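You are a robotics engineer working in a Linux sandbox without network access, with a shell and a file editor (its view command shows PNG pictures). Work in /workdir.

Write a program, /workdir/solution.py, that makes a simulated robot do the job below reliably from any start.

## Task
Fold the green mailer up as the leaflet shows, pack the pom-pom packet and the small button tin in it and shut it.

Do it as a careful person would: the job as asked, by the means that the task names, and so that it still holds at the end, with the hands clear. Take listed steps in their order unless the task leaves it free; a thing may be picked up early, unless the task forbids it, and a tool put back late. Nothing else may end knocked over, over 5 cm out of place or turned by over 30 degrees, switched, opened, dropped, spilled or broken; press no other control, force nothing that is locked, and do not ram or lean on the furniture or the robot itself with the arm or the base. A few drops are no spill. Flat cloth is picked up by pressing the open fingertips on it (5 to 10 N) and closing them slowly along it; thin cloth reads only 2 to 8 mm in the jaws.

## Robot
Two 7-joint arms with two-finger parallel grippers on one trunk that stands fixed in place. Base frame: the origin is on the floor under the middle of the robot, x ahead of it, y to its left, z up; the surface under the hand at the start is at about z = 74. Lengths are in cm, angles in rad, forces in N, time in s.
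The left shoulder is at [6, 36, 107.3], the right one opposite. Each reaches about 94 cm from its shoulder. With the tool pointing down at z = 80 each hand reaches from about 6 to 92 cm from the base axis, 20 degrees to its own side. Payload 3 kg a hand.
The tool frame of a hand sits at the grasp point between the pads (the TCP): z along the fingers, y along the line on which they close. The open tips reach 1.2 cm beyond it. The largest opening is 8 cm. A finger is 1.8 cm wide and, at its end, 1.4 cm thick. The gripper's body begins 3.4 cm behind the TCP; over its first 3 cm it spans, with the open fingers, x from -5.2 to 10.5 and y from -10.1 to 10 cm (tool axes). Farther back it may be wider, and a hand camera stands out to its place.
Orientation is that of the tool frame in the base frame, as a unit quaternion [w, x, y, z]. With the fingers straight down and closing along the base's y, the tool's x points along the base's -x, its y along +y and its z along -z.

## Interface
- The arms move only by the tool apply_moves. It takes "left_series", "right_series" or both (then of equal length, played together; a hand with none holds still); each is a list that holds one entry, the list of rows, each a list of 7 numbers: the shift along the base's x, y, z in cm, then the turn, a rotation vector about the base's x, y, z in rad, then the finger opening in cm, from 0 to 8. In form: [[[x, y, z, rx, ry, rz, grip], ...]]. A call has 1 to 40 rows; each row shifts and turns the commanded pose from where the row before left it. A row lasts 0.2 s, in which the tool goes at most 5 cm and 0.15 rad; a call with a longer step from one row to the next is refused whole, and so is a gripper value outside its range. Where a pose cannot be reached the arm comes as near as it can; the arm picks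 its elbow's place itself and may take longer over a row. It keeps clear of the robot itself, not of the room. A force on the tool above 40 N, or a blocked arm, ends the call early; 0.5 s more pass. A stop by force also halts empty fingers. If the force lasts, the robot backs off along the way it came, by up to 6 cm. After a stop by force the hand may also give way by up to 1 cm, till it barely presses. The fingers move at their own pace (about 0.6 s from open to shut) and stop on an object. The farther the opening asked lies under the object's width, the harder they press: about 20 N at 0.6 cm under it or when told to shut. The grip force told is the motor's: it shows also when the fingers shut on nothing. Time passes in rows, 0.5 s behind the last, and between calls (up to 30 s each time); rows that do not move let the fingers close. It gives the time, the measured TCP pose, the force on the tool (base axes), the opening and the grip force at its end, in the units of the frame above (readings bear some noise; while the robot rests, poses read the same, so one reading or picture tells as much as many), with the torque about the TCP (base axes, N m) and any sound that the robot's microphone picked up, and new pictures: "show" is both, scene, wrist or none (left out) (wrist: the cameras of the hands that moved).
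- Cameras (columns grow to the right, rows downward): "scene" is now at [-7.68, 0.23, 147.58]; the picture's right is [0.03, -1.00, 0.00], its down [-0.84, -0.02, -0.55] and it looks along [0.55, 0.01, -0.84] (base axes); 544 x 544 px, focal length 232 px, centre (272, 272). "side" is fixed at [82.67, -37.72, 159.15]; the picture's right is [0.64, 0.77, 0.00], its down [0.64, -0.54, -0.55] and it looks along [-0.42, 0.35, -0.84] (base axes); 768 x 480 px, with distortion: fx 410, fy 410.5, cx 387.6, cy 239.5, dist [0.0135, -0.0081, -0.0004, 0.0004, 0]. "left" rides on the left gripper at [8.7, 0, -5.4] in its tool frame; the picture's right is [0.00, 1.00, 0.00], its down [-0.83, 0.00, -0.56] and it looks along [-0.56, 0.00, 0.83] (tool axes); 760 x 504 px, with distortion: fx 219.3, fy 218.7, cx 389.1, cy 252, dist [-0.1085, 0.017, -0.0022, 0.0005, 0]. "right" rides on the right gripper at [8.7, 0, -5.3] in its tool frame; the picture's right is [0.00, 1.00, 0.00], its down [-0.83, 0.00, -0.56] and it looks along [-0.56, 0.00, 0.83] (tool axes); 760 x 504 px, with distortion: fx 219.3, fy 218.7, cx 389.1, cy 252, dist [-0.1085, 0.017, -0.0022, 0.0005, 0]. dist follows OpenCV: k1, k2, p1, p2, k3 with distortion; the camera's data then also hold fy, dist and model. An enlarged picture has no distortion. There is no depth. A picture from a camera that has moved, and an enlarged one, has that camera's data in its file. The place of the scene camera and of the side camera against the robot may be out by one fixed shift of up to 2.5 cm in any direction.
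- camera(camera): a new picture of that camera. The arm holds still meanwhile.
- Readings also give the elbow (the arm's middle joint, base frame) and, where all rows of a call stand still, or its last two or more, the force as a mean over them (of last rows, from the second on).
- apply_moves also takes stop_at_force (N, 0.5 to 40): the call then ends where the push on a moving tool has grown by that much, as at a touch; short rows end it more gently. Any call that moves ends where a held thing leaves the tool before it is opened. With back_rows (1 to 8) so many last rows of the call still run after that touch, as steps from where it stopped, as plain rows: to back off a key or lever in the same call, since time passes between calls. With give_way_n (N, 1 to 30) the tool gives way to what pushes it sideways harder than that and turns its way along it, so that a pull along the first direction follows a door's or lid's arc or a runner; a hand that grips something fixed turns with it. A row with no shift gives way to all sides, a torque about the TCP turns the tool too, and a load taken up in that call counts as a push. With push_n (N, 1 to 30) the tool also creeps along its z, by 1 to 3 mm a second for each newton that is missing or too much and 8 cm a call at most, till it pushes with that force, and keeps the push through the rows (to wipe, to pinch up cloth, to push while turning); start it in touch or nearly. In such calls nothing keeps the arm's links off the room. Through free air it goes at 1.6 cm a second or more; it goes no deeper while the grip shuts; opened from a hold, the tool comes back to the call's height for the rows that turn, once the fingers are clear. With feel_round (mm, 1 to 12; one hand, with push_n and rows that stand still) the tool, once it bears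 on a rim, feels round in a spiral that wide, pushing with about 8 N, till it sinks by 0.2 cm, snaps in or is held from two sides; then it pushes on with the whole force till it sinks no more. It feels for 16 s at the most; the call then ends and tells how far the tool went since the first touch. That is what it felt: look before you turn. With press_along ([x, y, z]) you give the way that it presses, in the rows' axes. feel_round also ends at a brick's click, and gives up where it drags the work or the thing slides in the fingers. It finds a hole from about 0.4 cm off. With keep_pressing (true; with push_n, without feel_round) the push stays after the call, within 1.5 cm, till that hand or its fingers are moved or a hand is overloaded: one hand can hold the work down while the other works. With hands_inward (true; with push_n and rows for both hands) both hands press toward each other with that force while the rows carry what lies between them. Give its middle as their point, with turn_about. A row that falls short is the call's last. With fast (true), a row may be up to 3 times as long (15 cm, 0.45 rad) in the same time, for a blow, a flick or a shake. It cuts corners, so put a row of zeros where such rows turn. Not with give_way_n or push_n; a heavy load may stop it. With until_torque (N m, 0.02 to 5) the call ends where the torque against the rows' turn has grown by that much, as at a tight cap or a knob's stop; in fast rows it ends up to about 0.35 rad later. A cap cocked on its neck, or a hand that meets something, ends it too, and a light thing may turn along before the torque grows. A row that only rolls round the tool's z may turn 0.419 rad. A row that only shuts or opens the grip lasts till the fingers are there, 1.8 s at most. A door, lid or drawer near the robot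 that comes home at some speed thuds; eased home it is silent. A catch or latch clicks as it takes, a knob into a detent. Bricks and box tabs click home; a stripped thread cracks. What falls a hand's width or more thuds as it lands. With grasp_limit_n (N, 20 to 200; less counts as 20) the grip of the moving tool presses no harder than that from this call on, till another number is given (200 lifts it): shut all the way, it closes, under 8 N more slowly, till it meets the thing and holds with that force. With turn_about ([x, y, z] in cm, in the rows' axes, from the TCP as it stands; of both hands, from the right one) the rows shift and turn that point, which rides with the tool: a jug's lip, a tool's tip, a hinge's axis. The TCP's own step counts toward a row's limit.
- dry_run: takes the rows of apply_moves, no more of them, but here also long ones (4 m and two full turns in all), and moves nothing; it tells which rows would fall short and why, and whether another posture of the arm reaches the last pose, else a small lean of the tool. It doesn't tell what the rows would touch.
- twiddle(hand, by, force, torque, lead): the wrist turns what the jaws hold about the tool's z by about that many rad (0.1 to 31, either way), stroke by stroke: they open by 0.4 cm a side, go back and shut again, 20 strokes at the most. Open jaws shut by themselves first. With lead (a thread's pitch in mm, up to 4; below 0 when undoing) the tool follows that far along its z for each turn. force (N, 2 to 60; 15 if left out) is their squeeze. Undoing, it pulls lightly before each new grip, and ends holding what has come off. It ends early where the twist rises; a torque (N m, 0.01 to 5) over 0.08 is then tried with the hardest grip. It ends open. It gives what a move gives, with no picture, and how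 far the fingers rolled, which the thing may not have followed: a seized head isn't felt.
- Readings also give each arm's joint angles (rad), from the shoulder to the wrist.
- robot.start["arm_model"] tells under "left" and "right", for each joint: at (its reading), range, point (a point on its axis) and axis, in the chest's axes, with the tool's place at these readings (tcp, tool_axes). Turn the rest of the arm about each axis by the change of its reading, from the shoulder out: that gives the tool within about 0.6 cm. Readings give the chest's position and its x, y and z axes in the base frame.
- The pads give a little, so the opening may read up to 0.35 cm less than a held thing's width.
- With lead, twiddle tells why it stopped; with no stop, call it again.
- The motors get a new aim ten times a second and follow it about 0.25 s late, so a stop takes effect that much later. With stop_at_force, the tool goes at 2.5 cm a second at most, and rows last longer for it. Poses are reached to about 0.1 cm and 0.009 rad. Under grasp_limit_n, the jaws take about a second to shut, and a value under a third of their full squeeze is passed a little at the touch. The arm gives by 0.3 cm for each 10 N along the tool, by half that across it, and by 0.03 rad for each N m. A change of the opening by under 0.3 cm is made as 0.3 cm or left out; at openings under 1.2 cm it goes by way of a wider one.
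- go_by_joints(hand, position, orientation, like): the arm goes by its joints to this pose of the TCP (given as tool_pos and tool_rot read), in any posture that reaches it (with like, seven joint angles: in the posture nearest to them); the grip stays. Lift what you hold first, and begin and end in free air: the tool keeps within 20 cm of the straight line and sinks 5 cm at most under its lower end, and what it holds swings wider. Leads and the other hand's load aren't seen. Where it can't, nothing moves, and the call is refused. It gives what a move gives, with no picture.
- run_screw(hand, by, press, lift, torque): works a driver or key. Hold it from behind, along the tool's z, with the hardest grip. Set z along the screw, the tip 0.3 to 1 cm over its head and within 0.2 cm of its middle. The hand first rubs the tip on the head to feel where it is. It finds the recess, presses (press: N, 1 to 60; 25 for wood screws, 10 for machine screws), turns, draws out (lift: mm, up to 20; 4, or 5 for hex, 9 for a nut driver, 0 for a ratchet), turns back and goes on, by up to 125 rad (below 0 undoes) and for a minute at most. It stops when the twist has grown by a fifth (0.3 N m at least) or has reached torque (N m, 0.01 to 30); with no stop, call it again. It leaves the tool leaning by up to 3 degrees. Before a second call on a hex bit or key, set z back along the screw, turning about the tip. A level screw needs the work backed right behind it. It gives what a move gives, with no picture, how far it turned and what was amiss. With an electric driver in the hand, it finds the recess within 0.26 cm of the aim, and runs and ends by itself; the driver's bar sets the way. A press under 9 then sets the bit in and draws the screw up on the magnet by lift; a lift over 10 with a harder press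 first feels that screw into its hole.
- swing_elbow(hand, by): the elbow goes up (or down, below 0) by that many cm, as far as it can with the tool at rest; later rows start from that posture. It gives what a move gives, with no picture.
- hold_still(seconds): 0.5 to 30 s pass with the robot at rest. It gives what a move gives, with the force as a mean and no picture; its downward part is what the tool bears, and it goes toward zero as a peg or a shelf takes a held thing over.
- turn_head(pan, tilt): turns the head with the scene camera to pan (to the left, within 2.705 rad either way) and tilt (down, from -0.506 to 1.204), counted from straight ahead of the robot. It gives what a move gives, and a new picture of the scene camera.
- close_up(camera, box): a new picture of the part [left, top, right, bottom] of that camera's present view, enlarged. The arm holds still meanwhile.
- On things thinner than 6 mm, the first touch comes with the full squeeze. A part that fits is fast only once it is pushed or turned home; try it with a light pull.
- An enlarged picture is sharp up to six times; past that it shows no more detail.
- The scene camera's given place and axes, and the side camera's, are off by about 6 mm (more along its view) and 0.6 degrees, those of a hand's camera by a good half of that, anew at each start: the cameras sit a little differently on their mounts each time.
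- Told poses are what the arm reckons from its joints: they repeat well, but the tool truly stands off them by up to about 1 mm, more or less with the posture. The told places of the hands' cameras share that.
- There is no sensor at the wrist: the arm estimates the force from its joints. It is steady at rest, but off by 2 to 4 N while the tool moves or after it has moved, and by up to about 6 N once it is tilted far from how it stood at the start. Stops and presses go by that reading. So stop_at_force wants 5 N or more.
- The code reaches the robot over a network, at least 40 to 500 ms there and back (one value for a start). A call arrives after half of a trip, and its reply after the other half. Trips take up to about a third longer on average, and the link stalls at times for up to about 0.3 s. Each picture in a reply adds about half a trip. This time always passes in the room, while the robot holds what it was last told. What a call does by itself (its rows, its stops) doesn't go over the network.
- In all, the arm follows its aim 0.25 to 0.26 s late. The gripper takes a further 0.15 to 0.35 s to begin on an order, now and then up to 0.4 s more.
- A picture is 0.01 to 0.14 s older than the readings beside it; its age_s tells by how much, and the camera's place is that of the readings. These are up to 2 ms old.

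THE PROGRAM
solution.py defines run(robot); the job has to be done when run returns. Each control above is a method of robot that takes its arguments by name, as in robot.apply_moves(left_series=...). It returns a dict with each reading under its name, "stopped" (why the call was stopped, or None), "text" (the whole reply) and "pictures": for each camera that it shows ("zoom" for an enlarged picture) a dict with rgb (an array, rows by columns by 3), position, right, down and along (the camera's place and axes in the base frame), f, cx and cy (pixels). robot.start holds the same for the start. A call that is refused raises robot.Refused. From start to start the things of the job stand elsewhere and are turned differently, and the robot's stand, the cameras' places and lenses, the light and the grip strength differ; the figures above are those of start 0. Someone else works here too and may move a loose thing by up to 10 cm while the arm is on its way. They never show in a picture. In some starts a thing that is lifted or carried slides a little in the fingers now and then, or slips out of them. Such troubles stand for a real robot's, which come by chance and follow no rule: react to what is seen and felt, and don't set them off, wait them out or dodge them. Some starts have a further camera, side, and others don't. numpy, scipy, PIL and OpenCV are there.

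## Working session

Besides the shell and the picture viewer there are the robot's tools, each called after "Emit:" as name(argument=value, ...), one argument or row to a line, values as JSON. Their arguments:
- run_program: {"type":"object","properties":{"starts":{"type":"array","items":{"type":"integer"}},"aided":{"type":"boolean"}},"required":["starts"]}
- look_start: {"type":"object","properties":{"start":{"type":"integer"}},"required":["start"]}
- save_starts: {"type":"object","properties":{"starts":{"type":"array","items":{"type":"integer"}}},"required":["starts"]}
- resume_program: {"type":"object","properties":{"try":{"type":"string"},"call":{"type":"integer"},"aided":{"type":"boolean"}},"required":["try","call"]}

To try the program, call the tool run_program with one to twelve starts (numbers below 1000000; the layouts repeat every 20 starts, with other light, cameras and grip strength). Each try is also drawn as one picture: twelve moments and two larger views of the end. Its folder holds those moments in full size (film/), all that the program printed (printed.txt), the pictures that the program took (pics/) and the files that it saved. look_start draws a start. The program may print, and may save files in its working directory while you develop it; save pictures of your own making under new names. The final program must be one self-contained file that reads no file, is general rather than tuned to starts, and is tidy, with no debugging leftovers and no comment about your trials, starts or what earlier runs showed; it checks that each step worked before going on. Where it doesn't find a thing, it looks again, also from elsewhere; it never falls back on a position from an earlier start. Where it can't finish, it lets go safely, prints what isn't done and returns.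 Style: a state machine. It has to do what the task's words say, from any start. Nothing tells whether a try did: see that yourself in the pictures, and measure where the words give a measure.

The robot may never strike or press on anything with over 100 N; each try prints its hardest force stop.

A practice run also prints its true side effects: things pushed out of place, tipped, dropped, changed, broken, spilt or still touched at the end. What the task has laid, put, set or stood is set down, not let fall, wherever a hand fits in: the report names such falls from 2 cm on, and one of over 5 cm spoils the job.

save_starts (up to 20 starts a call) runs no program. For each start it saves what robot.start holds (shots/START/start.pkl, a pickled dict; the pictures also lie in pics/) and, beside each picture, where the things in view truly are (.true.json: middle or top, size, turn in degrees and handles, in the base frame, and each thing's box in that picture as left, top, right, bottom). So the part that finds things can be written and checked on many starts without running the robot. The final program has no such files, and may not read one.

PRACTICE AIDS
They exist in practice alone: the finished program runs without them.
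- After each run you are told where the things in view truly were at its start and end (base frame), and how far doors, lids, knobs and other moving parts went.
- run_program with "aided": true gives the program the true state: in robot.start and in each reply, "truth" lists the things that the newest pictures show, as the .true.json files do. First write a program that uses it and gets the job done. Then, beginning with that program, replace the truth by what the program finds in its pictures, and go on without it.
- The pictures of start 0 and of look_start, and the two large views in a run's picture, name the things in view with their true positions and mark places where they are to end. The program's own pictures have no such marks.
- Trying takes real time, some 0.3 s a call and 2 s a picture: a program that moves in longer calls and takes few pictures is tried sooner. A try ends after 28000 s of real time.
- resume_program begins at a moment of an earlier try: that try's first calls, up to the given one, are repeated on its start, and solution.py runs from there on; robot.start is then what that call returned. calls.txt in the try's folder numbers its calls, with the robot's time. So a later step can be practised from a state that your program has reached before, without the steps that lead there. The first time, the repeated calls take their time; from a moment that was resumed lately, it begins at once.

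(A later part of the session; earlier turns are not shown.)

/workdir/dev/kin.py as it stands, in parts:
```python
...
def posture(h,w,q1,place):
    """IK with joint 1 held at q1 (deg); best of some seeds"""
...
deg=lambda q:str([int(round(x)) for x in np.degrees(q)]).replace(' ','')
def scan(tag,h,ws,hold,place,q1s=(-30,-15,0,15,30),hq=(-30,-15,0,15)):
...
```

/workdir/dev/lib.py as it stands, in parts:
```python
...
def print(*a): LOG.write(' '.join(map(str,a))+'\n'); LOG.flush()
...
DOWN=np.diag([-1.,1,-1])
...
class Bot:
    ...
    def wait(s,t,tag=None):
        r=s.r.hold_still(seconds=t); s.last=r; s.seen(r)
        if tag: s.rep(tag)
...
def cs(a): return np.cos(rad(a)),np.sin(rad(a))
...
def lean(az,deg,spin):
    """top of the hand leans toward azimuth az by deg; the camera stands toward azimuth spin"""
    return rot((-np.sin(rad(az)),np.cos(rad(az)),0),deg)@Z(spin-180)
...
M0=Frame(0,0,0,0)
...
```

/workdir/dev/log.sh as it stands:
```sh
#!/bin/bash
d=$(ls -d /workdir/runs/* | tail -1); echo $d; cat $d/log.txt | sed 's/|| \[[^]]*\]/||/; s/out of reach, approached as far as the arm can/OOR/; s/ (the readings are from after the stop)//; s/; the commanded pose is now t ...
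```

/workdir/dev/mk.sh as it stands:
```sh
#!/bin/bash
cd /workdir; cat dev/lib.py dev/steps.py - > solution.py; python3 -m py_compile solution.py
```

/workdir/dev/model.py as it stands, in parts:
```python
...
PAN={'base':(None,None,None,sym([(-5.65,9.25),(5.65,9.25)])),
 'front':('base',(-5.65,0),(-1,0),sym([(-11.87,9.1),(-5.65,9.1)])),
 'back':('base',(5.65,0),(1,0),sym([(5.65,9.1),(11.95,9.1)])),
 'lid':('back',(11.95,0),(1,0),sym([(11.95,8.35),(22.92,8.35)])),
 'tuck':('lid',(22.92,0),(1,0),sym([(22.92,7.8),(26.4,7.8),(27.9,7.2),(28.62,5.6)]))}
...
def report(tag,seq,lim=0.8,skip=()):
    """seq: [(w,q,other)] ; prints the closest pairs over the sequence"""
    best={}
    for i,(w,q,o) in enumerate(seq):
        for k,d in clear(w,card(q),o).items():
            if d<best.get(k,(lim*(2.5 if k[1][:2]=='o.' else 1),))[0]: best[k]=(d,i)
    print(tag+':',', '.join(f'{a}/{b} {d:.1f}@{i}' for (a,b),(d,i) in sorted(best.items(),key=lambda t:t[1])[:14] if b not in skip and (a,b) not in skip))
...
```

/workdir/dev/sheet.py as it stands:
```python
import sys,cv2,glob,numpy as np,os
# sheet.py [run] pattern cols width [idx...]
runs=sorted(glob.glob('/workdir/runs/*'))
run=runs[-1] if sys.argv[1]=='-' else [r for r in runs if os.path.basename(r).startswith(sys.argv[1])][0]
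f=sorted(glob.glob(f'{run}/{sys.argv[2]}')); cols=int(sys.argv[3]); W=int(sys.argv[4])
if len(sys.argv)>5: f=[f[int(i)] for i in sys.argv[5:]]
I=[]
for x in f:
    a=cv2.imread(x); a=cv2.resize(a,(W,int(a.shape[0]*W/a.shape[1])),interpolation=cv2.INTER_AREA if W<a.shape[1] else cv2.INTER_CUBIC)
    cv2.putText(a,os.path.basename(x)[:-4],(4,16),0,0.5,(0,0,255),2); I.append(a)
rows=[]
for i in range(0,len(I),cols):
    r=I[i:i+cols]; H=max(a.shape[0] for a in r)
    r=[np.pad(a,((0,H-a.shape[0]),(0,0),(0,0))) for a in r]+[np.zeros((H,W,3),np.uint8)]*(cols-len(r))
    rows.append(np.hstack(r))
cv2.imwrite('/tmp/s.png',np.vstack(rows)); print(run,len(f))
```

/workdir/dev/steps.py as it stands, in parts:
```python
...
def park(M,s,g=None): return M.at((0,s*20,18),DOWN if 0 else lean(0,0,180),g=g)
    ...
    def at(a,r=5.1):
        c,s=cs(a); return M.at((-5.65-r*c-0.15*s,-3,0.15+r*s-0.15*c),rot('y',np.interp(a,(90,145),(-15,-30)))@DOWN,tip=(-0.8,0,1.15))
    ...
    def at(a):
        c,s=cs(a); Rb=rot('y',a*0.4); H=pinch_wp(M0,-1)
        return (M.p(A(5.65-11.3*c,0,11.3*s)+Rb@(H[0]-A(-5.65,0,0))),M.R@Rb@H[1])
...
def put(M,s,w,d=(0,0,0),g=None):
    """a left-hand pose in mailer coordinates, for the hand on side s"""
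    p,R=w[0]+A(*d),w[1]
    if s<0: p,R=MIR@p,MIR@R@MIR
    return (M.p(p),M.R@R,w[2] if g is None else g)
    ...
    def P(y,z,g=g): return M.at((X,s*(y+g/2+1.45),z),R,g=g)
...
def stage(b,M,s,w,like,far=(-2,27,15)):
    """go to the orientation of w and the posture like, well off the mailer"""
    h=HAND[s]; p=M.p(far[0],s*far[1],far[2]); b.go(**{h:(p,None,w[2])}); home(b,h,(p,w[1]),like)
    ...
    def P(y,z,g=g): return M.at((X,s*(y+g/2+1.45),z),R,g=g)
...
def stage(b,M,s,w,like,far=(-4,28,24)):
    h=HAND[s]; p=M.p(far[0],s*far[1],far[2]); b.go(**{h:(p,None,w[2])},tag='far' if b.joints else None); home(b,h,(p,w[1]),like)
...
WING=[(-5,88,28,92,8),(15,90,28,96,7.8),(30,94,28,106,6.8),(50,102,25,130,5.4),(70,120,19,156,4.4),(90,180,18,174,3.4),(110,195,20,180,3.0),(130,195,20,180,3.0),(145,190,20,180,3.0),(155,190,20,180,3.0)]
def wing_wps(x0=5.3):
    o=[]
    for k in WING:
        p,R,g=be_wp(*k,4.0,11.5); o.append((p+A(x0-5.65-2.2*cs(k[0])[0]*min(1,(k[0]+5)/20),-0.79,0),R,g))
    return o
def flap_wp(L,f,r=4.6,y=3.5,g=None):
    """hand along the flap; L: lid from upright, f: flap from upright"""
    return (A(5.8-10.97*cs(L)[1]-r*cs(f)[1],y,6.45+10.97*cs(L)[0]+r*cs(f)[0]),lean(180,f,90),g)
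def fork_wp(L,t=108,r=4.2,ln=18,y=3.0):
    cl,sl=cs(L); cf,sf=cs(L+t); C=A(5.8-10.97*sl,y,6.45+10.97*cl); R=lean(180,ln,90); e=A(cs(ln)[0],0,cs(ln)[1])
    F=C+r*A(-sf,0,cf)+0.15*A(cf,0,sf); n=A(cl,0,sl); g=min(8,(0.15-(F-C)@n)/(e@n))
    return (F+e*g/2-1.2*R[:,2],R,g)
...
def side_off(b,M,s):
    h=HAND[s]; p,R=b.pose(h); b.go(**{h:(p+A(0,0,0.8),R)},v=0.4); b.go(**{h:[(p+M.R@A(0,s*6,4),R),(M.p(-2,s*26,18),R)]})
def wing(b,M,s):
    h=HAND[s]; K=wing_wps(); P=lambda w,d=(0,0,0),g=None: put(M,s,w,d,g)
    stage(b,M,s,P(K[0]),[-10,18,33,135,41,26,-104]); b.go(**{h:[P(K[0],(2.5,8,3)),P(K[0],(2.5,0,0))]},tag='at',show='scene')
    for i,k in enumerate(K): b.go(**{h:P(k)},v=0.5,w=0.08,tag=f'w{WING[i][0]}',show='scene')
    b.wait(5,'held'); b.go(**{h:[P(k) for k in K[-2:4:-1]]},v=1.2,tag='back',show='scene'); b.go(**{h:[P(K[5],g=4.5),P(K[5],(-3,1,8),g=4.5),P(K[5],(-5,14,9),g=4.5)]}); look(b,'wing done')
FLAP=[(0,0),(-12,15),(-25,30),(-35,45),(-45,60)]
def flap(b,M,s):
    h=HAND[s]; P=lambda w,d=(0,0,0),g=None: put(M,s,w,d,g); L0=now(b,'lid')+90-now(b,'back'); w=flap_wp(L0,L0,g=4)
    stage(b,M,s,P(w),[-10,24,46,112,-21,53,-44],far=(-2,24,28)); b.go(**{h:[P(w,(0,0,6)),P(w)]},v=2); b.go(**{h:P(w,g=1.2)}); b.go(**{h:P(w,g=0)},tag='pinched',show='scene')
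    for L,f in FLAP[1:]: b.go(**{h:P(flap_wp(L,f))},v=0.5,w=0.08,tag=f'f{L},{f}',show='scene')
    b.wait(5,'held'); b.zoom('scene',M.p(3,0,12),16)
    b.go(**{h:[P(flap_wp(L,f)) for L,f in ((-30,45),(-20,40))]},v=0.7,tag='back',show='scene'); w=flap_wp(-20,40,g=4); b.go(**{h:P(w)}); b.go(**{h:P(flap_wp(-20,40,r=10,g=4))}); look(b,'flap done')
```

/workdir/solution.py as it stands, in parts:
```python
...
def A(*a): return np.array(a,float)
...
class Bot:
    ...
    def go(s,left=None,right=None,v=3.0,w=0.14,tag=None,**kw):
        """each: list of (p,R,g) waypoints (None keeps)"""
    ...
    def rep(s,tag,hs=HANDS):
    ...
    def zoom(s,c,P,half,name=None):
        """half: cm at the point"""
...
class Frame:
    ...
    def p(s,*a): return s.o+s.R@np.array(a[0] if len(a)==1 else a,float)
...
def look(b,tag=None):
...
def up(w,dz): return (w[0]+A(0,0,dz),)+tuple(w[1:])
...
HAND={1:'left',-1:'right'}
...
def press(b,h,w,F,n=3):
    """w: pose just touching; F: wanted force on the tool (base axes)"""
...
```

Emit:
resume_program(
  try="044_start15",
  call=384,
  aided=true,
)

```text
start 15: the program ran to its end; ended at 936 s after 48 calls; force stops 0; side effects: none; picture: runs/045_start15/film.png
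truly, at the start (base frame, cm): green mailer middle [48.0, -5.0, 74.1], turned -71.0 degrees; pom-pom packet middle [48.7, 37.9, 74.9], turned 66.0 degrees; green mailer inside top [48.4, -4.8, 74.3], turned -71.0 degrees; small button tin middle [53.1, -38.1, 74.9], turned -72.0 degrees; green mailer left lid wing middle [61.1, 10.7, 74.1], turned to 0.0 degrees (shut 90.0, open 0.0); end board middle [55.5, 50.3, 79.1], turned -90.0 degrees; green mailer right inner wall middle [54.4, -23.3, 74.1], turned to 0.0 degrees (shut 90.0, open 0.0); green mailer left back ear middle [52.5, 8.7, 74.1], turned to 0.0 degrees (shut 90.0, open 0.0); green mailer right wall top middle [53.3, -20.1, 74.1], turned to 0.0 degrees (shut 90.0, open 0.0); green mailer right outer wall middle [52.1, -16.8, 74.1], turned to -0.0 degrees (shut 90.0, open 0.0); green mailer right front ear middle [43.6, -18.7, 74.1], turned to -0.0 degrees (shut 90.0, open 0.0); green mailer left inner wall middle [41.7, 13.4, 74.1], turned to 0.0 degrees (shut 90.0, open 0.0); green mailer left wall top middle [42.8, 10.1, 74.1], turned to 0.0 degrees (shut 90.0, open 0.0); green mailer right back ear middle [60.0, -13.0, 74.1], turned to 0.0 degrees (shut 90.0, open 0.0); green mailer left outer wall middle [43.9, 6.8, 74.1], turned to -0.0 degrees (shut 90.0, open 0.0); green mailer tuck flap middle [72.3, 3.5, 74.1], turned to -0.0 degrees (shut 90.0, open 0.0)
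truly, at the end (base frame, cm): green mailer middle [55.8, -2.9, 74.1], turned -66.0 degrees; pom-pom packet middle [55.8, 0.3, 75.2], turned 24.0 degrees; green mailer inside top [56.2, -2.8, 74.3], turned -66.0 degrees; small button tin middle [59.6, -4.5, 75.2], turned -44.0 degrees; green mailer left wall top middle [52.2, 5.3, 80.5], turned to 81.8 degrees (shut 90.0, open 0.0); green mailer left outer wall middle [52.0, 5.6, 77.3], turned to 89.6 degrees (shut 90.0, open 0.0); green mailer left inner wall middle [52.3, 5.0, 77.4], turned to 97.5 degrees (shut 90.0, open 0.0); green mailer tuck flap middle [58.6, -1.7, 93.7], turned to 25.3 degrees (shut 90.0, open 0.0); green mailer left lid wing middle [55.1, 5.6, 85.7], turned to 91.7 degrees (shut 90.0, open 0.0); green mailer left front ear middle [49.3, 4.0, 77.2], turned to 89.5 degrees (shut 90.0, open 0.0); green mailer lid middle [60.5, -0.9, 85.9], turned to 7.6 degrees (shut 90.0, open 0.0); green mailer back wall middle [61.0, -0.6, 77.3], turned to 89.1 degrees (shut 90.0, open 0.0); green mailer front wall middle [50.7, -5.2, 77.3], turned to 90.1 degrees (shut 90.0, open 0.0); green mailer right lid wing middle [61.9, -9.6, 85.7], turned to 82.3 degrees (shut 90.0, open 0.0); green mailer right wall top middle [59.5, -11.2, 80.5], turned to 81.4 degrees (shut 90.0, open 0.0); green mailer right inner wall middle [59.3, -10.8, 77.5], turned to 97.9 degrees (shut 90.0, open 0.0)
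truly, parts that move: green mailer left lid wing turns from 90 (shut) to 0 (open) degrees: 0 at the start, -1.4 to 156.8 on the way, 91.7 at the end; green mailer right inner wall turns from 90 (shut) to 0 (open) degrees: 0 at the start, 0 to 98.2 on the way, 97.9 at the end; green mailer left back ear turns from 90 (shut) to 0 (open) degrees: 0 at the start, 0 to 90.6 on the way, 89.5 at the end; green mailer right wall top turns from 90 (shut) to 0 (open) degrees: 0 at the start, 0 to 81.4 on the way, 81.4 at the end; green mailer right outer wall turns from 90 (shut) to 0 (open) degrees: -0 at the start, -0 to 89.6 on the way, 89.6 at the end; green mailer right front ear turns from 90 (shut) to 0 (open) degrees: -0 at the start, -0 to -0 on the way, -0 at the end; green mailer left inner wall turns from 90 (shut) to 0 (open) degrees: 0 at the start, 0 to 98.3 on the way, 97.5 at the end; green mailer left wall top turns from 90 (shut) to 0 (open) degrees: 0 at the start, 0 to 81.8 on the way, 81.8 at the end
```

```bash
cd /workdir; dev/log.sh; python3 dev/sheet.py - 'pics/*zoom.png' 3 500
```

```text
/workdir/runs/045_start15
<start> [51.52 -0.1 ] 0.0 || -90 0 Lw=92 lid=-0 back=89
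  press [-1.  1.  9.] [-3.  3. 13.] [-0.  1. 15.] moved [-0.06 -0.03 -0.59]
[side hold] t=869 |l ERR=[ 0.04 -0.07  0.59] 1d F=-1,-1,15 || -90 0 Lw=92 lid=0 back=89
[at] t=878 |r F=-0,0,0 || -91 0 Lw=92 lid=0
[w-5] t=879 |r F=-1,1,-0 || -91 0 Lw=92 lid=0
[w15] t=881 |r F=1,-1,0 g=8.0/1N || -97 0 Lw=92 Rw=3 lid=5
[w30] t=883 |r F=-0,-1,0 || -100 0 Lw=92 Rw=4 lid=5
[w50] t=885 |r ERR=[ 0.17 -0.23  0.31] 1d F=-0,-7,6 || -101 2 Lw=92 Rw=29 lid=-1
[w70] t=887 |r F=-1,-5,2 || -97 1 Lw=92 Rw=75 lid=-4
[w90] t=889 |r F=0,-2,-0 || -93 1 Lw=92 Rw=92 lid=1
[w110] t=890 |r F=-1,-2,1 || -91 1 Lw=92 Rw=111 lid=-0
[w130] t=892 |r F=-0,-1,0 || -87 1 Lw=92 Rw=131 lid=-1
[w145] t=893 |r F=-1,-1,1 || -82 0 Lw=92 Rw=138 lid=-1 back=90
[w155] t=894 |r F=-1,1,0 || -79 0 Lw=92 Rw=141 lid=-1 back=90
[held] t=900 |l F=-1,1,2 |r F=-0,0,0 || -78 0 Lw=92 Rw=141 lid=-1 back=90
[back] t=902 |r F=0,1,1 || -79 0 Lw=92 Rw=82 lid=-1
<wing done> [53.56 -1.76] 10.8 || -79 0 Lw=92 Rw=82 lid=-0 back=90
[pinched] t=917 |r ERR=[ 0.41 -0.22  1.48] 1d F=-0,-10,29 || -79 0 Lw=92 Rw=82 tuck=-14 lid=11 back=90
[f-12,15] t=918 |r ERR=[0.06 0.05 0.25] 0d F=-0,0,6 || -79 20 Lw=92 Rw=82 tuck=50 lid=15 back=88
[f-25,30] t=920 |r F=-1,1,6 || -77 25 Lw=92 Rw=82 tuck=65 lid=10 back=88
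[f-35,45] t=922 |r F=-1,1,0 || -75 14 Lw=92 Rw=82 tuck=30 lid=6 back=89
[f-45,60] t=924 |r F=-1,4,1 || -75 13 Lw=92 Rw=82 tuck=30 lid=6 back=89
[held] t=930 |l F=-2,-1,-1 |r F=-1,4,1 || -74 13 Lw=92 Rw=82 tuck=30 lid=6 back=89
[back] t=932 |r F=0,2,1 || -66 2 Lw=92 Rw=82 tuck=27 lid=6 back=89
<flap done> [55.83 -2.9 ] 24.2 || -66 0 Lw=92 Rw=82 tuck=25 lid=8 back=89
/workdir/runs/045_start15 4
```

View /tmp/s.png

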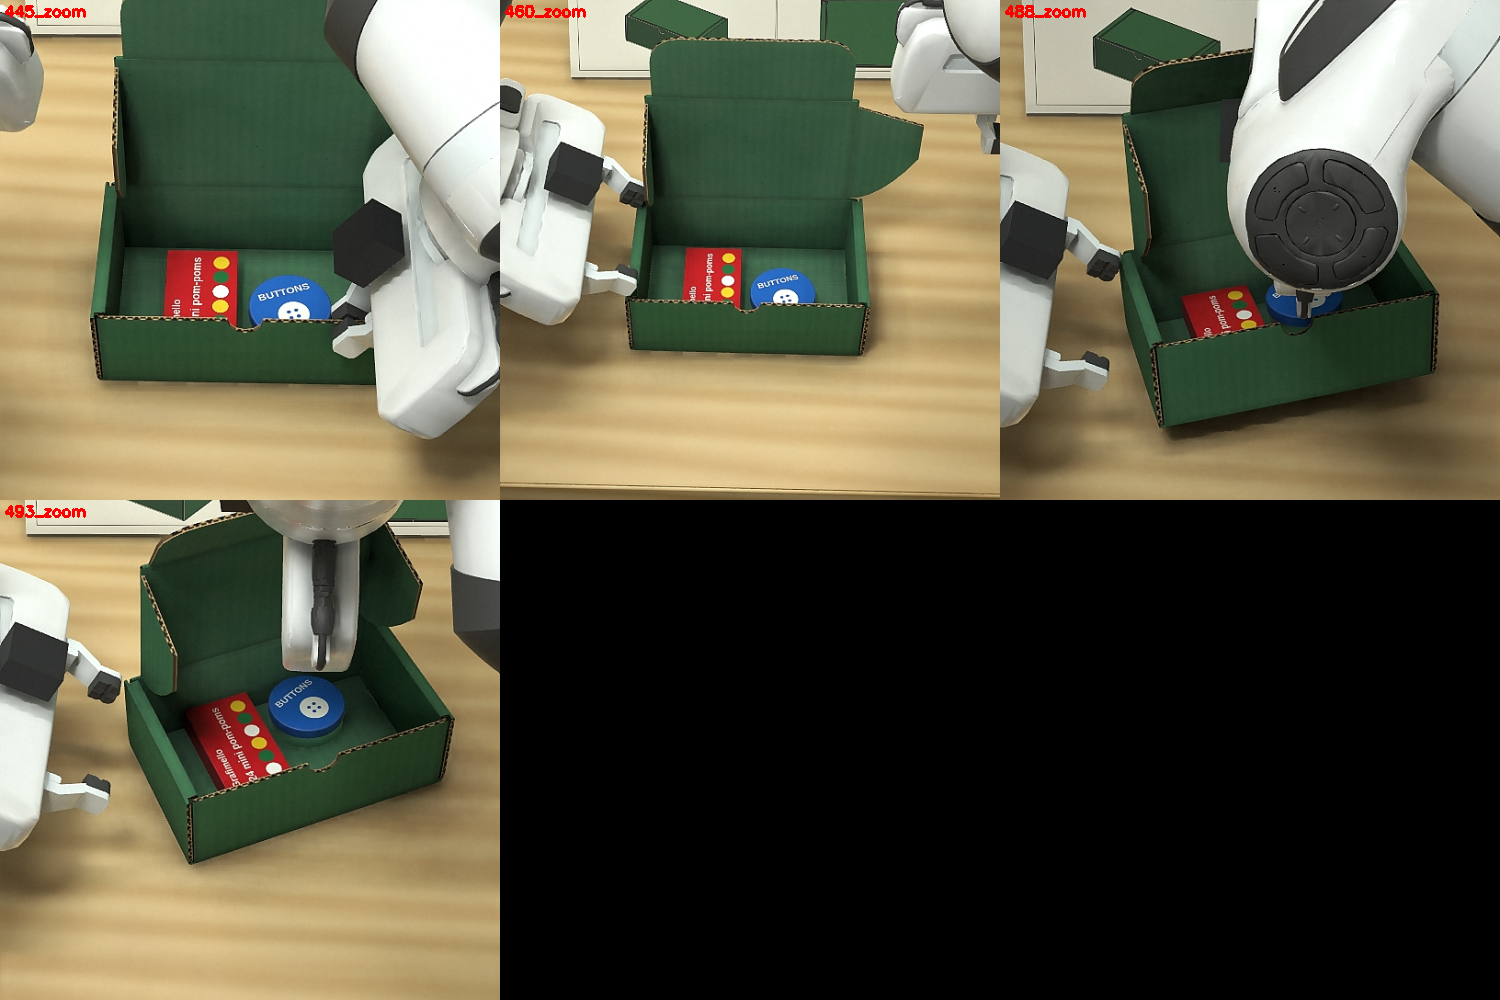

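```bash
cd /workdir
cat >> dev/steps.py <<'E'
def wall_wp(M,s,g=None,ln=42,x=-3.3,z=5.0,spin=180): return M.at((x,s*9.0,z),lean(180,ln,spin),g=g)
def side_wp(M,s,z=0,y=9.1,g=8,ln=76): return M.at((0,s*y,6.65+z),lean(s*90,ln,s*90),tip=(0.9,0,1.0),g=g)
E
cat > /tmp/t.py <<'E'
from kin import *
exec(open('/workdir/dev/steps.py').read())
Q=dict(front=90,back=89,Lfe=90,Rfe=90,Lbe=90,Rbe=90,Lo=90,Ro=90,Lt=81,Rt=81,Li=98,Ri=98)
K=wing_wps()
for ln in (35,45,55):
  for sp in (180,0):
    H=wall_wp(M0,-1,g=0.95,ln=ln,spin=sp)
    print('== ln',ln,'spin',sp)
    report('hold',[(wall_wp(M0,-1,g=g,ln=ln,spin=sp),dict(Q,Rw=w),None) for g in(0.95,3) for w in(0,90)],skip=('Ro','Rt','Ri','Rfe','Rbe'))
    report('wing',[(k,dict(Q,Lw=e[0],Rw=90,lid=0),H) for k,e in zip(K,WING)],skip=list(PAN))
    report('flap',[(flap_wp(L,f,g=0.3),dict(Q,Lw=90,Rw=90,lid=L,tuck=f-L),H) for L,f in FLAP],skip=list(PAN))
    scan('wing','left',K,H,(51.5,0),q1s=(-10,10),hq=(-15,0,15,30))
for ln in (60,70,80):
    H=side_wp(M0,-1,ln=ln); scan(f'fork {ln}','left',[fork_wp(L) for L in (0,20,40,65)],H,(51.5,0),q1s=(-10,10),hq=(-15,0,15,30))
E
dev/py /tmp/t.py
```

```text
== ln 35 spin 180
hold: fin+/front 0.0@0, tip+/front 0.4@0, tip-/front 0.5@0
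wing: cam/o.body2 0.5@9
flap: body2/o.body2 0.4@4, grip/o.body2 0.6@4, body2/o.body 1.4@4, grip/o.l7 1.8@4
wing
  holder
   [-10,18,33,135,41,26,-104] -> [65,26,-30,127,-8,17,46] (32, 4, 0.0) gap [] 
   [10,16,13,134,50,30,-110] -> [72,28,-37,127,3,17,38] (33, 4, 0.0) gap [] 
== ln 35 spin 0
hold: cam/Rw -0.8@1, fin-/front 0.0@0, tip-/front 0.4@2, tip+/front 0.5@0
wing: body2/o.cam 0.5@9
flap: body2/o.body2 0.4@4, grip/o.body2 0.6@4, body2/o.body 1.4@4, grip/o.l7 1.8@4
wing
  holder [-15,31,46,139,-117,37,-49] [0,25,31,138,-116,30,-44] [15,23,16,137,-115,25,-41] [30,22,2,136,-116,20,-37]
   [-10,18,33,135,41,26,-104] -> [65,26,-30,127,-8,17,46] (32, 4, 0.0) gap [3.2, 3.2, 3.2, 3.2] ('w7', 'body2')
   [10,16,13,134,50,30,-110] -> [72,28,-37,127,3,17,38] (33, 4, 0.0) gap [3.2, 3.2, 3.2, 3.2] ('w7', 'body2')
== ln 45 spin 180
hold: fin+/front -0.4@2, tip+/front 0.2@0, tip-/front 0.4@0
wing: 
flap: body2/o.body2 1.5@4
wing
  holder
   [-10,18,33,135,41,26,-104] -> [65,26,-30,127,-8,17,46] (32, 4, 0.0) gap [] 
   [10,16,13,134,50,30,-110] -> [72,28,-37,127,3,17,38] (33, 4, 0.0) gap [] 
== ln 45 spin 0
hold: fin-/front -0.4@0, tip-/front 0.2@0, tip+/front 0.4@0
wing: body2/o.cam 0.4@9
flap: body2/o.body2 1.5@4
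wing
  holder [-15,32,49,142,-127,49,-39] [0,26,35,141,-126,42,-33] [15,23,20,140,-126,37,-28] [30,22,6,139,-126,32,-24]
   [-10,18,33,135,41,26,-104] -> [65,26,-30,127,-8,17,46] (32, 4, 0.0) gap [4.2, 4.2, 4.2, 4.2] ('w7', 'body2')
   [10,16,13,134,50,30,-110] -> [72,28,-37,127,3,17,38] (33, 4, 0.0) gap [4.2, 4.2, 4.1, 3.5] ('w7', 'body2')
== ln 55 spin 180
hold: fin+/front -0.8@0, tip+/front 0.2@0, cam/table 0.2@0, tip-/front 0.3@0
wing: 
flap: 
wing
  holder
   [-10,18,33,135,41,26,-104] -> [65,26,-30,127,-8,17,46] (32, 4, 0.0) gap [] 
   [10,16,13,134,50,30,-110] -> [72,28,-37,127,3,17,38] (33, 4, 0.0) gap [] 
== ln 55 spin 0
hold: fin-/front -0.8@0, tip-/front 0.2@2, tip+/front 0.3@0
wing: 
flap: 
wing
  holder [-15,36,51,145,-135,63,-33] [0,28,38,144,-133,56,-26] [15,25,24,143,-131,51,-21] [30,23,10,142,-130,47,-17]
   [-10,18,33,135,41,26,-104] -> [65,26,-30,127,-8,17,46] (32, 4, 0.0) gap [5.2, 5.1, 5.2, 4.5] ('w7', 'body2')
   [10,16,13,134,50,30,-110] -> [72,28,-37,127,3,17,38] (33, 4, 0.0) gap [5.2, 4.4, 3.7, 3.0] ('w7', 'body2')
fork 60
  holder [-15,31,33,131,84,42,-154] [0,28,17,131,89,49,-155] [15,27,2,131,93,55,-155] [30,28,-14,131,96,62,-154]
   [-10,21,45,126,-49,32,-19] -> [-1,27,35,131,-69,26,3] (41, 4, 0.0) gap [6.6, 6.6, 6.6, 6.6] ('black', 'w7')
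   [10,16,24,127,-37,27,-26] -> [19,23,16,132,-57,18,-4] (40, 4, 0.0) gap [6.6, 6.6, 6.6, 6.6] ('black', 'w7')
fork 70
  holder [-15,34,28,130,87,54,-160] [0,31,13,130,92,61,-160] [15,31,-2,130,96,68,-160] [30,32,-17,131,100,75,-159]
   [-10,21,45,126,-49,32,-19] -> [-1,27,35,131,-69,26,3] (41, 4, 0.0) gap [7.3, 7.3, 7.3, 7.3] ('black', 'w7')
   [10,16,24,127,-37,27,-26] -> [19,23,16,132,-57,18,-4] (40, 4, 0.0) gap [7.3, 7.3, 7.3, 7.3] ('black', 'w7')
fork 80
  holder [-15,39,25,128,88,65,-164] [0,36,9,128,93,73,-164] [15,36,-6,129,98,81,-163] [30,38,-21,129,103,89,-162]
   [-10,21,45,126,-49,32,-19] -> [-1,27,35,131,-69,26,3] (41, 4, 0.0) gap [7.9, 7.9, 7.9, 7.9] ('black', 'w7')
   [10,16,24,127,-37,27,-26] -> [19,23,16,132,-57,18,-4] (40, 4, 0.0) gap [7.9, 7.9, 7.9, 7.9] ('black', 'w7')
```

```bash
cd /workdir; cat >> dev/steps.py <<'E'
def wall_wp(M,s,g=None,ln=55,x=-1.7,z=5.3): return M.at((x,s*9.0,z),lean(180,ln,0)@(np.eye(3)),g=g)
def wall_hold(b,M,s):
    h=HAND[s]; w=wall_wp(M,s,g=3.5); stage(b,M,s,w,[0,15,35,150,-130,50,-26],far=(-4,22,18)); b.go(**{h:[(w[0]+M.R@A(-3,0,5),w[1]),w]},v=2)
    b.go(**{h:wall_wp(M,s,g=1.8)}); b.go(**{h:wall_wp(M,s,g=0)},tag='wall hold')
def wall_off(b,M,s):
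    h=HAND[s]; w=wall_wp(M,s,g=3); b.go(**{h:w}); b.go(**{h:[(w[0]+M.R@A(-3,0,5),w[1]),(M.p(-4,s*22,18),w[1])]})
def side_hold(b,M,s,F=18):
    h=HAND[s]; w=side_wp(M,s); stage(b,M,s,w,[0,25,15,130,90,70,-160],far=(-2,24,18)); b.go(**{h:[(w[0]+M.R@A(0,s*5,4),w[1]),up(w,2)]}); press(b,h,w,A(0,0,F)); b.rep('side hold',[h])
E
cat > /tmp/t.py <<'E'
from kin import *
exec(open('/workdir/dev/steps.py').read())
Q=dict(front=90,back=89,Lfe=90,Rfe=90,Lbe=90,Rbe=90,Lo=90,Ro=90,Lt=81,Rt=81,Li=98,Ri=98)
K=wing_wps(); H=wall_wp(M0,-1,g=0.95)
report('hold',[(wall_wp(M0,-1,g=g),dict(Q,Rw=w,lid=8),None) for g in(0.95,3) for w in(0,90)],skip=('Ro','Rt','Ri','Rfe','Rbe'),lim=1.5)
report('wing',[(k,dict(Q,Lw=e[0],Rw=90,lid=0),H) for k,e in zip(K,WING)],skip=list(PAN))
report('flap',[(flap_wp(L,f,g=0.3),dict(Q,Lw=90,Rw=90,lid=L,tuck=f-L),H) for L,f in FLAP],skip=list(PAN))
for q1 in (-15,0,15): print(deg(posture('left',(A(-4,22,18),H[1]),q1,(51.5,0))))
E
dev/py /tmp/t.py
dev/mk.sh <<'E'
def run(robot):
    b=Bot(robot); b.watch=['lid','back','Lw','Rw','tuck']; M=look(b,'start')
    wall_hold(b,M,1); M=look(b); b.zoom('scene',M.p(0,0,8),20); wing(b,M,-1); wall_off(b,M,1); b.go(right=park(M,-1)); M=look(b); wall_hold(b,M,-1); M=look(b); wing(b,M,1); M=look(b); flap(b,M,1); b.zoom('scene',M.p(0,0,8),16)
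E
sed -i "s/for i,k in enumerate(K): b.go(\*\*{h:P(k)},v=0.5,w=0.08,tag=f'w{WING\[i\]\[0\]}',show='scene')/for i in (0,3,6): b.go(**{h:[P(k) for k in K[i:i+3+(i>5)]]},v=0.5,w=0.08,tag=f'w{i}',show='scene')/" dev/steps.py solution.py
```

```text
hold: fb-/front 0.2@2, fin-/front 0.3@0
wing: body2/o.cam 0.4@9
flap: body2/o.body2 1.4@4
[-15,-8,36,155,-145,26,-16]
[0,-7,21,156,-144,27,-19]
[15,-6,5,156,-143,28,-21]
```

Emit:
resume_program(
  try="043_start15",
  call=359,
  aided=true,
)

```text
start 15: the program ran to its end; ended at 920 s after 56 calls; force stops 0; side effects: kit mailer right side is still touched; kit mailer right inner is still touched; picture: runs/046_start15/film.png
truly, at the start (base frame, cm): green mailer middle [48.0, -5.0, 74.1], turned -71.0 degrees; pom-pom packet middle [48.7, 37.9, 74.9], turned 66.0 degrees; green mailer inside top [48.4, -4.8, 74.3], turned -71.0 degrees; small button tin middle [53.1, -38.1, 74.9], turned -72.0 degrees; green mailer left lid wing middle [61.1, 10.7, 74.1], turned to 0.0 degrees (shut 90.0, open 0.0); end board middle [55.5, 50.3, 79.1], turned -90.0 degrees; green mailer right inner wall middle [54.4, -23.3, 74.1], turned to 0.0 degrees (shut 90.0, open 0.0); green mailer left back ear middle [52.5, 8.7, 74.1], turned to 0.0 degrees (shut 90.0, open 0.0); green mailer right wall top middle [53.3, -20.1, 74.1], turned to 0.0 degrees (shut 90.0, open 0.0); green mailer right outer wall middle [52.1, -16.8, 74.1], turned to -0.0 degrees (shut 90.0, open 0.0); green mailer right front ear middle [43.6, -18.7, 74.1], turned to -0.0 degrees (shut 90.0, open 0.0); green mailer left inner wall middle [41.7, 13.4, 74.1], turned to 0.0 degrees (shut 90.0, open 0.0); green mailer left wall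 top middle [42.8, 10.1, 74.1], turned to 0.0 degrees (shut 90.0, open 0.0); green mailer right back ear middle [60.0, -13.0, 74.1], turned to 0.0 degrees (shut 90.0, open 0.0); green mailer left outer wall middle [43.9, 6.8, 74.1], turned to -0.0 degrees (shut 90.0, open 0.0); green mailer tuck flap middle [72.3, 3.5, 74.1], turned to -0.0 degrees (shut 90.0, open 0.0)
truly, at the end (base frame, cm): green mailer middle [51.7, -0.1, 74.2], turned -90.0 degrees; pom-pom packet middle [51.1, 2.8, 75.3], turned 1.0 degrees; green mailer inside top [52.1, -0.1, 74.3], turned -90.0 degrees; small button tin middle [50.6, -3.1, 75.3], turned -71.0 degrees; green mailer right wall top middle [51.8, -9.2, 80.5], turned to 82.9 degrees (shut 90.0, open 0.0); green mailer right inner wall middle [51.8, -8.8, 77.4], turned to 97.5 degrees (shut 90.0, open 0.0); green mailer right outer wall middle [51.8, -9.5, 77.3], turned to 89.7 degrees (shut 90.0, open 0.0); green mailer right back ear middle [55.0, -9.1, 77.2], turned to 89.5 degrees (shut 90.0, open 0.0); green mailer tuck flap middle [59.4, -0.1, 92.9], turned to 59.8 degrees (shut 90.0, open 0.0); green mailer front wall middle [46.1, -0.2, 77.3], turned to 90.0 degrees (shut 90.0, open 0.0); green mailer right lid wing middle [57.2, -8.3, 86.4], turned to 89.9 degrees (shut 90.0, open 0.0); green mailer back wall middle [57.4, -0.1, 77.3], turned to 89.4 degrees (shut 90.0, open 0.0); green mailer left lid wing middle [57.1, 8.0, 86.4], turned to 91.5 degrees (shut 90.0, open 0.0); green mailer lid middle [59.3, -0.1, 85.6], turned to -19.6 degrees (shut 90.0, open 0.0); green mailer left inner wall middle [51.7, 8.5, 77.5], turned to 97.7 degrees (shut 90.0, open 0.0); green mailer left wall top middle [51.7, 8.9, 80.5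], turned to 81.6 degrees (shut 90.0, open 0.0)
truly, parts that move: green mailer left lid wing turns from 90 (shut) to 0 (open) degrees: 0 at the start, -1.4 to 156.6 on the way, 91.5 at the end; green mailer right inner wall turns from 90 (shut) to 0 (open) degrees: 0 at the start, 0 to 98.2 on the way, 97.5 at the end; green mailer left back ear turns from 90 (shut) to 0 (open) degrees: 0 at the start, 0 to 89.7 on the way, 89.5 at the end; green mailer right wall top turns from 90 (shut) to 0 (open) degrees: 0 at the start, 0 to 83 on the way, 82.9 at the end; green mailer right outer wall turns from 90 (shut) to 0 (open) degrees: -0 at the start, -0 to 90.3 on the way, 89.7 at the end; green mailer right front ear turns from 90 (shut) to 0 (open) degrees: -0 at the start, -0 to -0 on the way, -0 at the end; green mailer left inner wall turns from 90 (shut) to 0 (open) degrees: 0 at the start, 0 to 98.9 on the way, 97.7 at the end; green mailer left wall top turns from 90 (shut) to 0 (open) degrees: 0 at the start, 0 to 81.6 on the way, 81.6 at the end
```

```bash
cd /workdir; dev/log.sh; python3 dev/sheet.py - 'pics/*zoom.png' 3 450 -3 -2 -1
```

```text
/workdir/runs/046_start15
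<start> [51.6  -0.07] 0.0 || -90 0 lid=8
[wall hold] t=813 |l F=-2,0,-0 g=0.94/31N || -90 0 lid=8 back=89
[at] t=821 |r F=0,-0,-1 || -90 0 back=89
[w0] t=825 |r F=0,-3,-1 || -92 1 Rw=23 lid=17
[w3] t=829 |r F=-1,-1,2 || -89 1 Rw=85 lid=7
[w6] t=832 |r F=-2,-2,-0 || -88 0 Rw=154 lid=-5 back=87
[held] t=838 |l F=0,2,-1 g=0.94/31N |r F=-2,-1,-1 || -88 0 Rw=154 lid=-5 back=87
[back] t=840 |r F=-1,2,2 || -89 0 Rw=90 lid=1
<wing done> [51.74 -0.1 ] 0.2 || -90 0 Rw=90 lid=1 back=89
[wall hold] t=859 |r F=-1,4,0 g=0.94/31N || -90 0 Rw=90 lid=1 back=89
[at] t=869 |l F=0,0,-1 || -90 0 Rw=90 back=89
[w0] t=872 |l F=3,2,-1 || -87 1 Lw=22 Rw=90 back=91
[w3] t=877 |l F=1,3,1 || -90 0 Lw=86 Rw=90 lid=3
[w6] t=880 |l F=-4,4,-0 || -91 0 Lw=157 Rw=90 lid=-6 back=88
[held] t=886 |l F=-4,3,-0 |r F=-0,3,2 g=0.94/30N || -91 0 Lw=157 Rw=90 lid=-6 back=88
[back] t=888 |l F=0,-1,-1 || -90 0 Lw=92 Rw=90 lid=-1
<wing done> [51.76 -0.14] 0.4 || -90 0 Lw=92 Rw=90 lid=-1 back=89
[pinched] t=902 |l F=0,0,0 g=0.27/31N || -90 0 Lw=92 Rw=90 lid=0 back=90
[f-12,15] t=904 |l F=-4,1,2 g=0.27/31N || -90 0 Lw=92 Rw=90 tuck=22 lid=-6 back=87
[f-25,30] t=905 |l ERR=[-0.09 -0.08  0.28] 1d F=-4,-1,4 g=0.27/31N || -90 0 Lw=92 Rw=90 tuck=50 lid=-16 back=85
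[f-35,45] t=907 |l ERR=[-0.06 -0.1   0.32] 1d F=-1,-1,7 g=0.27/31N || -90 0 Lw=92 Rw=90 tuck=76 lid=-27 back=85
[f-45,60] t=909 |l F=-1,-1,6 g=0.27/31N || -90 0 Lw=92 Rw=90 tuck=103 lid=-39 back=86
[held] t=914 |l F=-1,-1,5 g=0.27/30N |r F=1,2,3 g=0.94/32N || -90 0 Lw=92 Rw=90 tuck=103 lid=-40 back=87
[back] t=917 |l F=1,1,-1 g=0.27/31N || -90 0 Lw=92 Rw=90 tuck=60 lid=-20 back=89
<flap done> [51.73 -0.15] 0.4 || -90 0 Lw=92 Rw=90 tuck=60 lid=-20 back=89
/workdir/runs/046_start15 3
```

View /tmp/s.png

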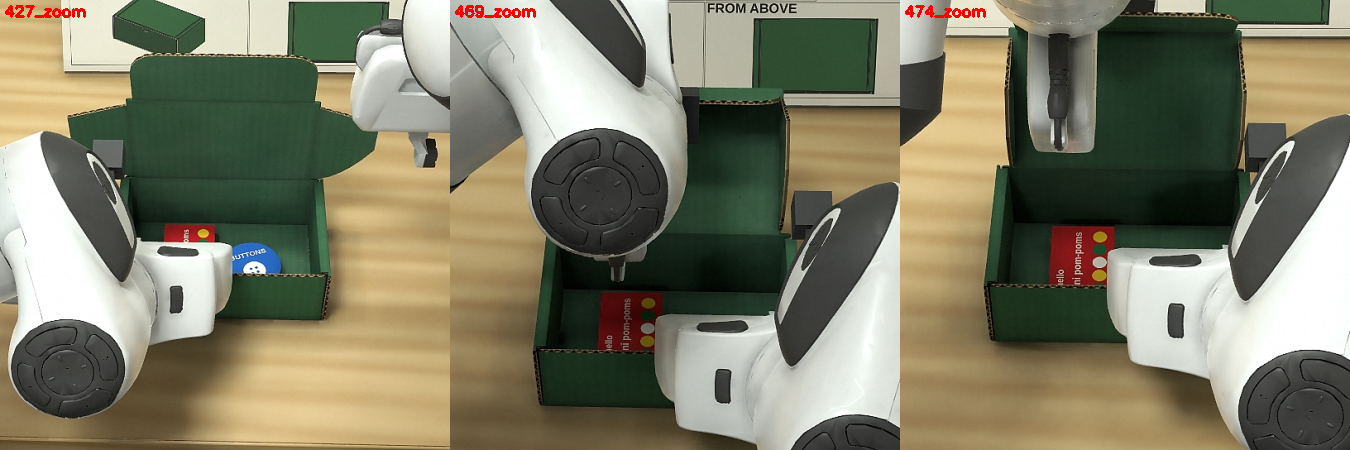

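```bash
cd /workdir
cat >> dev/steps.py <<'E'
FORK=[(-20,70,0),(-15,90,-3),(-8,106,-5),(0,109,-4),(15,109,2),(30,109,8),(45,109,14),(55,109,17),(60,108,18),(65,106,18)]
def lid_wp(L,u,ln,y=3.0,g=8,dz=0):
    """the rear fingertip on the lid, u from its hinge"""
    cl,sl=cs(L); R=lean(180,ln,90); e=A(cs(ln)[0],0,cs(ln)[1])
    return (A(5.8-u*sl+0.15*cl,y,6.45+u*cl+0.15*sl+dz)-e*g/2-1.2*R[:,2],R,g)
def fork_wps():
    W=[fork_wp(L,t,ln=ln) for L,t,ln in FORK]; return W
def close(b,M,s):
    h=HAND[s]; P=lambda w,d=(0,0,0),g=None: put(M,s,w,d,g); K=fork_wps()
    b.go(**{h:[P(K[0],(0,0,5)),P(K[0],(0,0,1))]},v=2,tag='above')
    for k,f in zip(K,FORK): b.go(**{h:P(k)},v=0.5,w=0.08,tag=f'fork{f}',show='scene')
    b.zoom('scene',M.p(0,0,8),14)
    for L,u,ln in LID: b.go(**{h:P(lid_wp(L,u,ln))},v=0.3,w=0.08,tag=f'lid{L}',show='scene')
    b.wait(6,'held'); b.go(**{h:P(lid_wp(90,u,ln),(0,0,1))},v=0.3,tag='off',show='scene'); b.go(**{h:P(lid_wp(90,u,ln),(0,0,10))}); b.go(**{h:M.at((0,s*22,20),DOWN)}); look(b,'closed')
LID=[(66,5.0,10),(70,5.4,4),(76,5.5,0),(83,5.5,0),(90,5.5,0),(93,5.5,0)]
E
cat > /tmp/t.py <<'E'
from kin import *
exec(open('/workdir/dev/steps.py').read())
Q=dict(front=90,back=89,Lfe=90,Rfe=90,Lbe=90,Rbe=90,Lo=90,Ro=90,Lt=81,Rt=81,Li=98,Ri=98,Lw=90,Rw=90)
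H=side_wp(M0,-1); K=fork_wps()
for k,(L,t,ln) in zip(K,FORK): report(f'{L} g{k[2]:.1f}',[(k,dict(Q,lid=L,tuck=t),H)],lim=0.5)
for L,u,ln in LID: report(f'{L}',[(lid_wp(L,u,ln),dict(Q,lid=L,tuck=np.interp(L,(65,90),(104,90))),H)],lim=0.5)
report('holder',[(H,dict(Q,lid=L,tuck=100),None) for L in range(0,91,10)])
E
dev/py /tmp/t.py; tail -1 runs/046_start15/calls.txt
dev/mk.sh <<'E'
def run(robot):
    b=Bot(robot); b.watch=['lid','back','Lw','Rw','tuck']; M=look(b,'start'); b.grip['right']=0
    wall_off(b,M,-1); M=look(b); side_hold(b,M,-1); M=look(b); close(b,M,1); side_off(b,M,-1); b.wait(10); look(b,'end'); b.zoom('scene',M.p(0,0,6),14)
E
```

```text
-20 g4.3: tip-/tuck -0.7@0, fin-/tuck 0.2@0
-15 g4.4: tip-/tuck -0.3@0
-8 g4.2: tip+/lid -0.2@0, tip+/tuck -0.2@0, tip-/tuck -0.0@0
0 g4.2: tip+/lid -0.1@0, tip+/tuck -0.0@0, tip-/tuck -0.0@0, fin+/lid 0.3@0, fin+/tuck 0.3@0
15 g4.3: tip+/lid -0.1@0, tip-/tuck -0.0@0, tip+/tuck 0.4@0, fin+/lid 0.4@0
30 g4.5: tip+/lid -0.1@0, tip-/tuck -0.0@0
45 g4.9: tip+/lid -0.1@0, tip-/tuck -0.0@0
55 g5.3: tip+/lid -0.1@0, tip-/tuck -0.0@0
60 g5.6: tip+/lid -0.1@0, tip-/tuck -0.1@0
65 g6.2: tip-/tuck -0.1@0, tip+/lid 0.0@0, tip-/front 0.2@0
66: tip+/lid 0.0@0
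70: tip+/lid -0.0@0
76: tip+/lid -0.0@0
83: tip+/lid -0.1@0
90: tip+/lid -0.1@0
93: tip+/lid -0.1@0
holder: cam/table -1.2@0, tip+/lid -0.0@8, tip-/lid -0.0@2, tip+/Rt -0.0@0, tip-/Rt -0.0@0, tip+/Ro 0.1@0, tip-/Ro 0.1@0, tip-/Ri 0.1@0, tip+/Ri 0.1@0, tip-/Rw 0.1@1, tip+/Rw 0.1@8, tip+/front 0.2@0, tip-/back 0.2@0, tip+/Rfe 0.3@0
415 919.7 s close_up
```

```bash
cd /workdir; cat >> dev/steps.py <<'E'
def side_wp(M,s,z=0,y=9.15,g=8,ln=78): return M.at((0,s*y,6.6+z),lean(s*90,ln,-s*90),tip=(-0.9,0,1.0),g=g)
def side_hold(b,M,s,F=16):
    h=HAND[s]; w=side_wp(M,s); stage(b,M,s,w,[0,25,15,130,90,80,15],far=(-2,22,18)); b.go(**{h:[(w[0]+M.R@A(0,s*5,4),w[1]),up(w,2)]}); press(b,h,w,A(0,0,F)); b.rep('side hold',[h])
E
cat > /tmp/t.py <<'E'
from kin import *
exec(open('/workdir/dev/steps.py').read())
Q=dict(front=90,back=89,Lfe=90,Rfe=90,Lbe=90,Rbe=90,Lo=90,Ro=90,Lt=81,Rt=81,Li=98,Ri=98,Lw=90,Rw=90)
H=side_wp(M0,-1); K=fork_wps()
report('holder',[(H,dict(Q,lid=L,tuck=100),None) for L in range(0,91,10)],lim=3,skip=[k for k in PAN if k not in('lid','Rw')])
scan('fork','left',K,H,(51.5,0),q1s=(-10,10),hq=(-15,0,15))
print(deg(posture('right',(A(-2,-22,18),H[1]),0,(51.5,0))))
E
dev/py /tmp/t.py
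dev/mk.sh <<'E'
def run(robot):
    b=Bot(robot); b.watch=['lid','back','Lw','Rw','tuck']; M=look(b,'start'); b.grip['right']=0
    wall_off(b,M,-1); M=look(b); side_hold(b,M,-1); M=look(b); close(b,M,1); side_off(b,M,-1); b.wait(10); look(b,'end'); b.zoom('scene',M.p(0,0,6),14)
E
```

```text
holder: tip+/lid 0.1@4, tip-/lid 0.1@8, tip-/Rw 0.2@5, tip+/Rw 0.2@3
fork
  holder [-15,38,25,129,88,62,17] [0,35,10,129,93,71,17] [15,35,-5,129,98,78,17]
   [-10,31,46,106,-27,55,-42] -> [6,25,29,131,-65,23,1] (41, 4, 0.0) gap [7.9, 7.9, 7.9] ('black', 'w7')
   [10,24,23,107,-12,52,-51] -> [29,22,6,133,-51,16,-8] (39, 4, 0.0) gap [7.9, 7.9, 7.9] ('black', 'w7')
[0,16,-7,140,80,83,25]
```

Emit:
resume_program(
  try="046_start15",
  call=415,
  aided=true,
)

```text
start 15: the program ran to its end; ended at 997 s after 43 calls; force stops 4, the hardest at 46 N; side effects: none; picture: runs/047_start15/film.png
truly, at the start (base frame, cm): green mailer middle [48.0, -5.0, 74.1], turned -71.0 degrees; pom-pom packet middle [48.7, 37.9, 74.9], turned 66.0 degrees; green mailer inside top [48.4, -4.8, 74.3], turned -71.0 degrees; small button tin middle [53.1, -38.1, 74.9], turned -72.0 degrees; green mailer left lid wing middle [61.1, 10.7, 74.1], turned to 0.0 degrees (shut 90.0, open 0.0); end board middle [55.5, 50.3, 79.1], turned -90.0 degrees; green mailer right inner wall middle [54.4, -23.3, 74.1], turned to 0.0 degrees (shut 90.0, open 0.0); green mailer left back ear middle [52.5, 8.7, 74.1], turned to 0.0 degrees (shut 90.0, open 0.0); green mailer right wall top middle [53.3, -20.1, 74.1], turned to 0.0 degrees (shut 90.0, open 0.0); green mailer right outer wall middle [52.1, -16.8, 74.1], turned to -0.0 degrees (shut 90.0, open 0.0); green mailer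 right front ear middle [43.6, -18.7, 74.1], turned to -0.0 degrees (shut 90.0, open 0.0); green mailer left inner wall middle [41.7, 13.4, 74.1], turned to 0.0 degrees (shut 90.0, open 0.0); green mailer left wall top middle [42.8, 10.1, 74.1], turned to 0.0 degrees (shut 90.0, open 0.0); green mailer right back ear middle [60.0, -13.0, 74.1], turned to 0.0 degrees (shut 90.0, open 0.0); green mailer left outer wall middle [43.9, 6.8, 74.1], turned to -0.0 degrees (shut 90.0, open 0.0); green mailer tuck flap middle [72.3, 3.5, 74.1], turned to -0.0 degrees (shut 90.0, open 0.0)
truly, at the end (base frame, cm): green mailer middle [59.7, -0.5, 74.1], turned -98.0 degrees; pom-pom packet middle [58.9, 2.9, 75.2], turned -8.0 degrees; green mailer inside top [60.1, -0.6, 74.3], turned -98.0 degrees; small button tin middle [56.4, -3.3, 75.2], turned -77.0 degrees; green mailer left lid wing middle [60.5, 7.6, 81.9], turned to 91.4 degrees (shut 90.0, open 0.0); green mailer right lid wing middle [58.1, -8.6, 81.8], turned to 90.1 degrees (shut 90.0, open 0.0); green mailer left wall top middle [61.0, 8.4, 80.5], turned to 82.0 degrees (shut 90.0, open 0.0); green mailer right wall top middle [58.3, -9.4, 80.5], turned to 83.6 degrees (shut 90.0, open 0.0); green mailer right front ear middle [55.3, -9.0, 77.1], turned to 89.5 degrees (shut 90.0, open 0.0); green mailer right outer wall middle [58.3, -9.8, 77.3], turned to 89.6 degrees (shut 90.0, open 0.0); green mailer tuck flap middle [53.9, 0.3, 85.7], turned to 62.0 degrees (shut 90.0, open 0.0); green mailer left outer wall middle [61.0, 8.7, 77.3], turned to 89.6 degrees (shut 90.0, open 0.0); green mailer right inner wall middle [58.4, -9.1, 77.4], turned to 95.7 degrees (shut 90.0, open 0.0); green mailer left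 inner wall middle [60.9, 8.0, 77.4], turned to 97.3 degrees (shut 90.0, open 0.0); green mailer right back ear middle [61.4, -9.9, 77.1], turned to 89.5 degrees (shut 90.0, open 0.0); green mailer lid middle [60.7, -0.7, 83.7], turned to 52.5 degrees (shut 90.0, open 0.0)
truly, parts that move: green mailer left lid wing turns from 90 (shut) to 0 (open) degrees: 0 at the start, -1.4 to 156.6 on the way, 91.4 at the end; green mailer right inner wall turns from 90 (shut) to 0 (open) degrees: 0 at the start, 0 to 98.2 on the way, 95.7 at the end; green mailer left back ear turns from 90 (shut) to 0 (open) degrees: 0 at the start, 0 to 89.7 on the way, 89.5 at the end; green mailer right wall top turns from 90 (shut) to 0 (open) degrees: 0 at the start, 0 to 83.6 on the way, 83.6 at the end; green mailer right outer wall turns from 90 (shut) to 0 (open) degrees: -0 at the start, -0 to 90.4 on the way, 89.6 at the end; green mailer right front ear turns from 90 (shut) to 0 (open) degrees: -0 at the start, -0 to 89.5 on the way, 89.5 at the end; green mailer left inner wall turns from 90 (shut) to 0 (open) degrees: 0 at the start, 0 to 98.9 on the way, 97.3 at the end; green mailer left wall top turns from 90 (shut) to 0 (open) degrees: 0 at the start, 0 to 82 on the way, 82 at the end
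```

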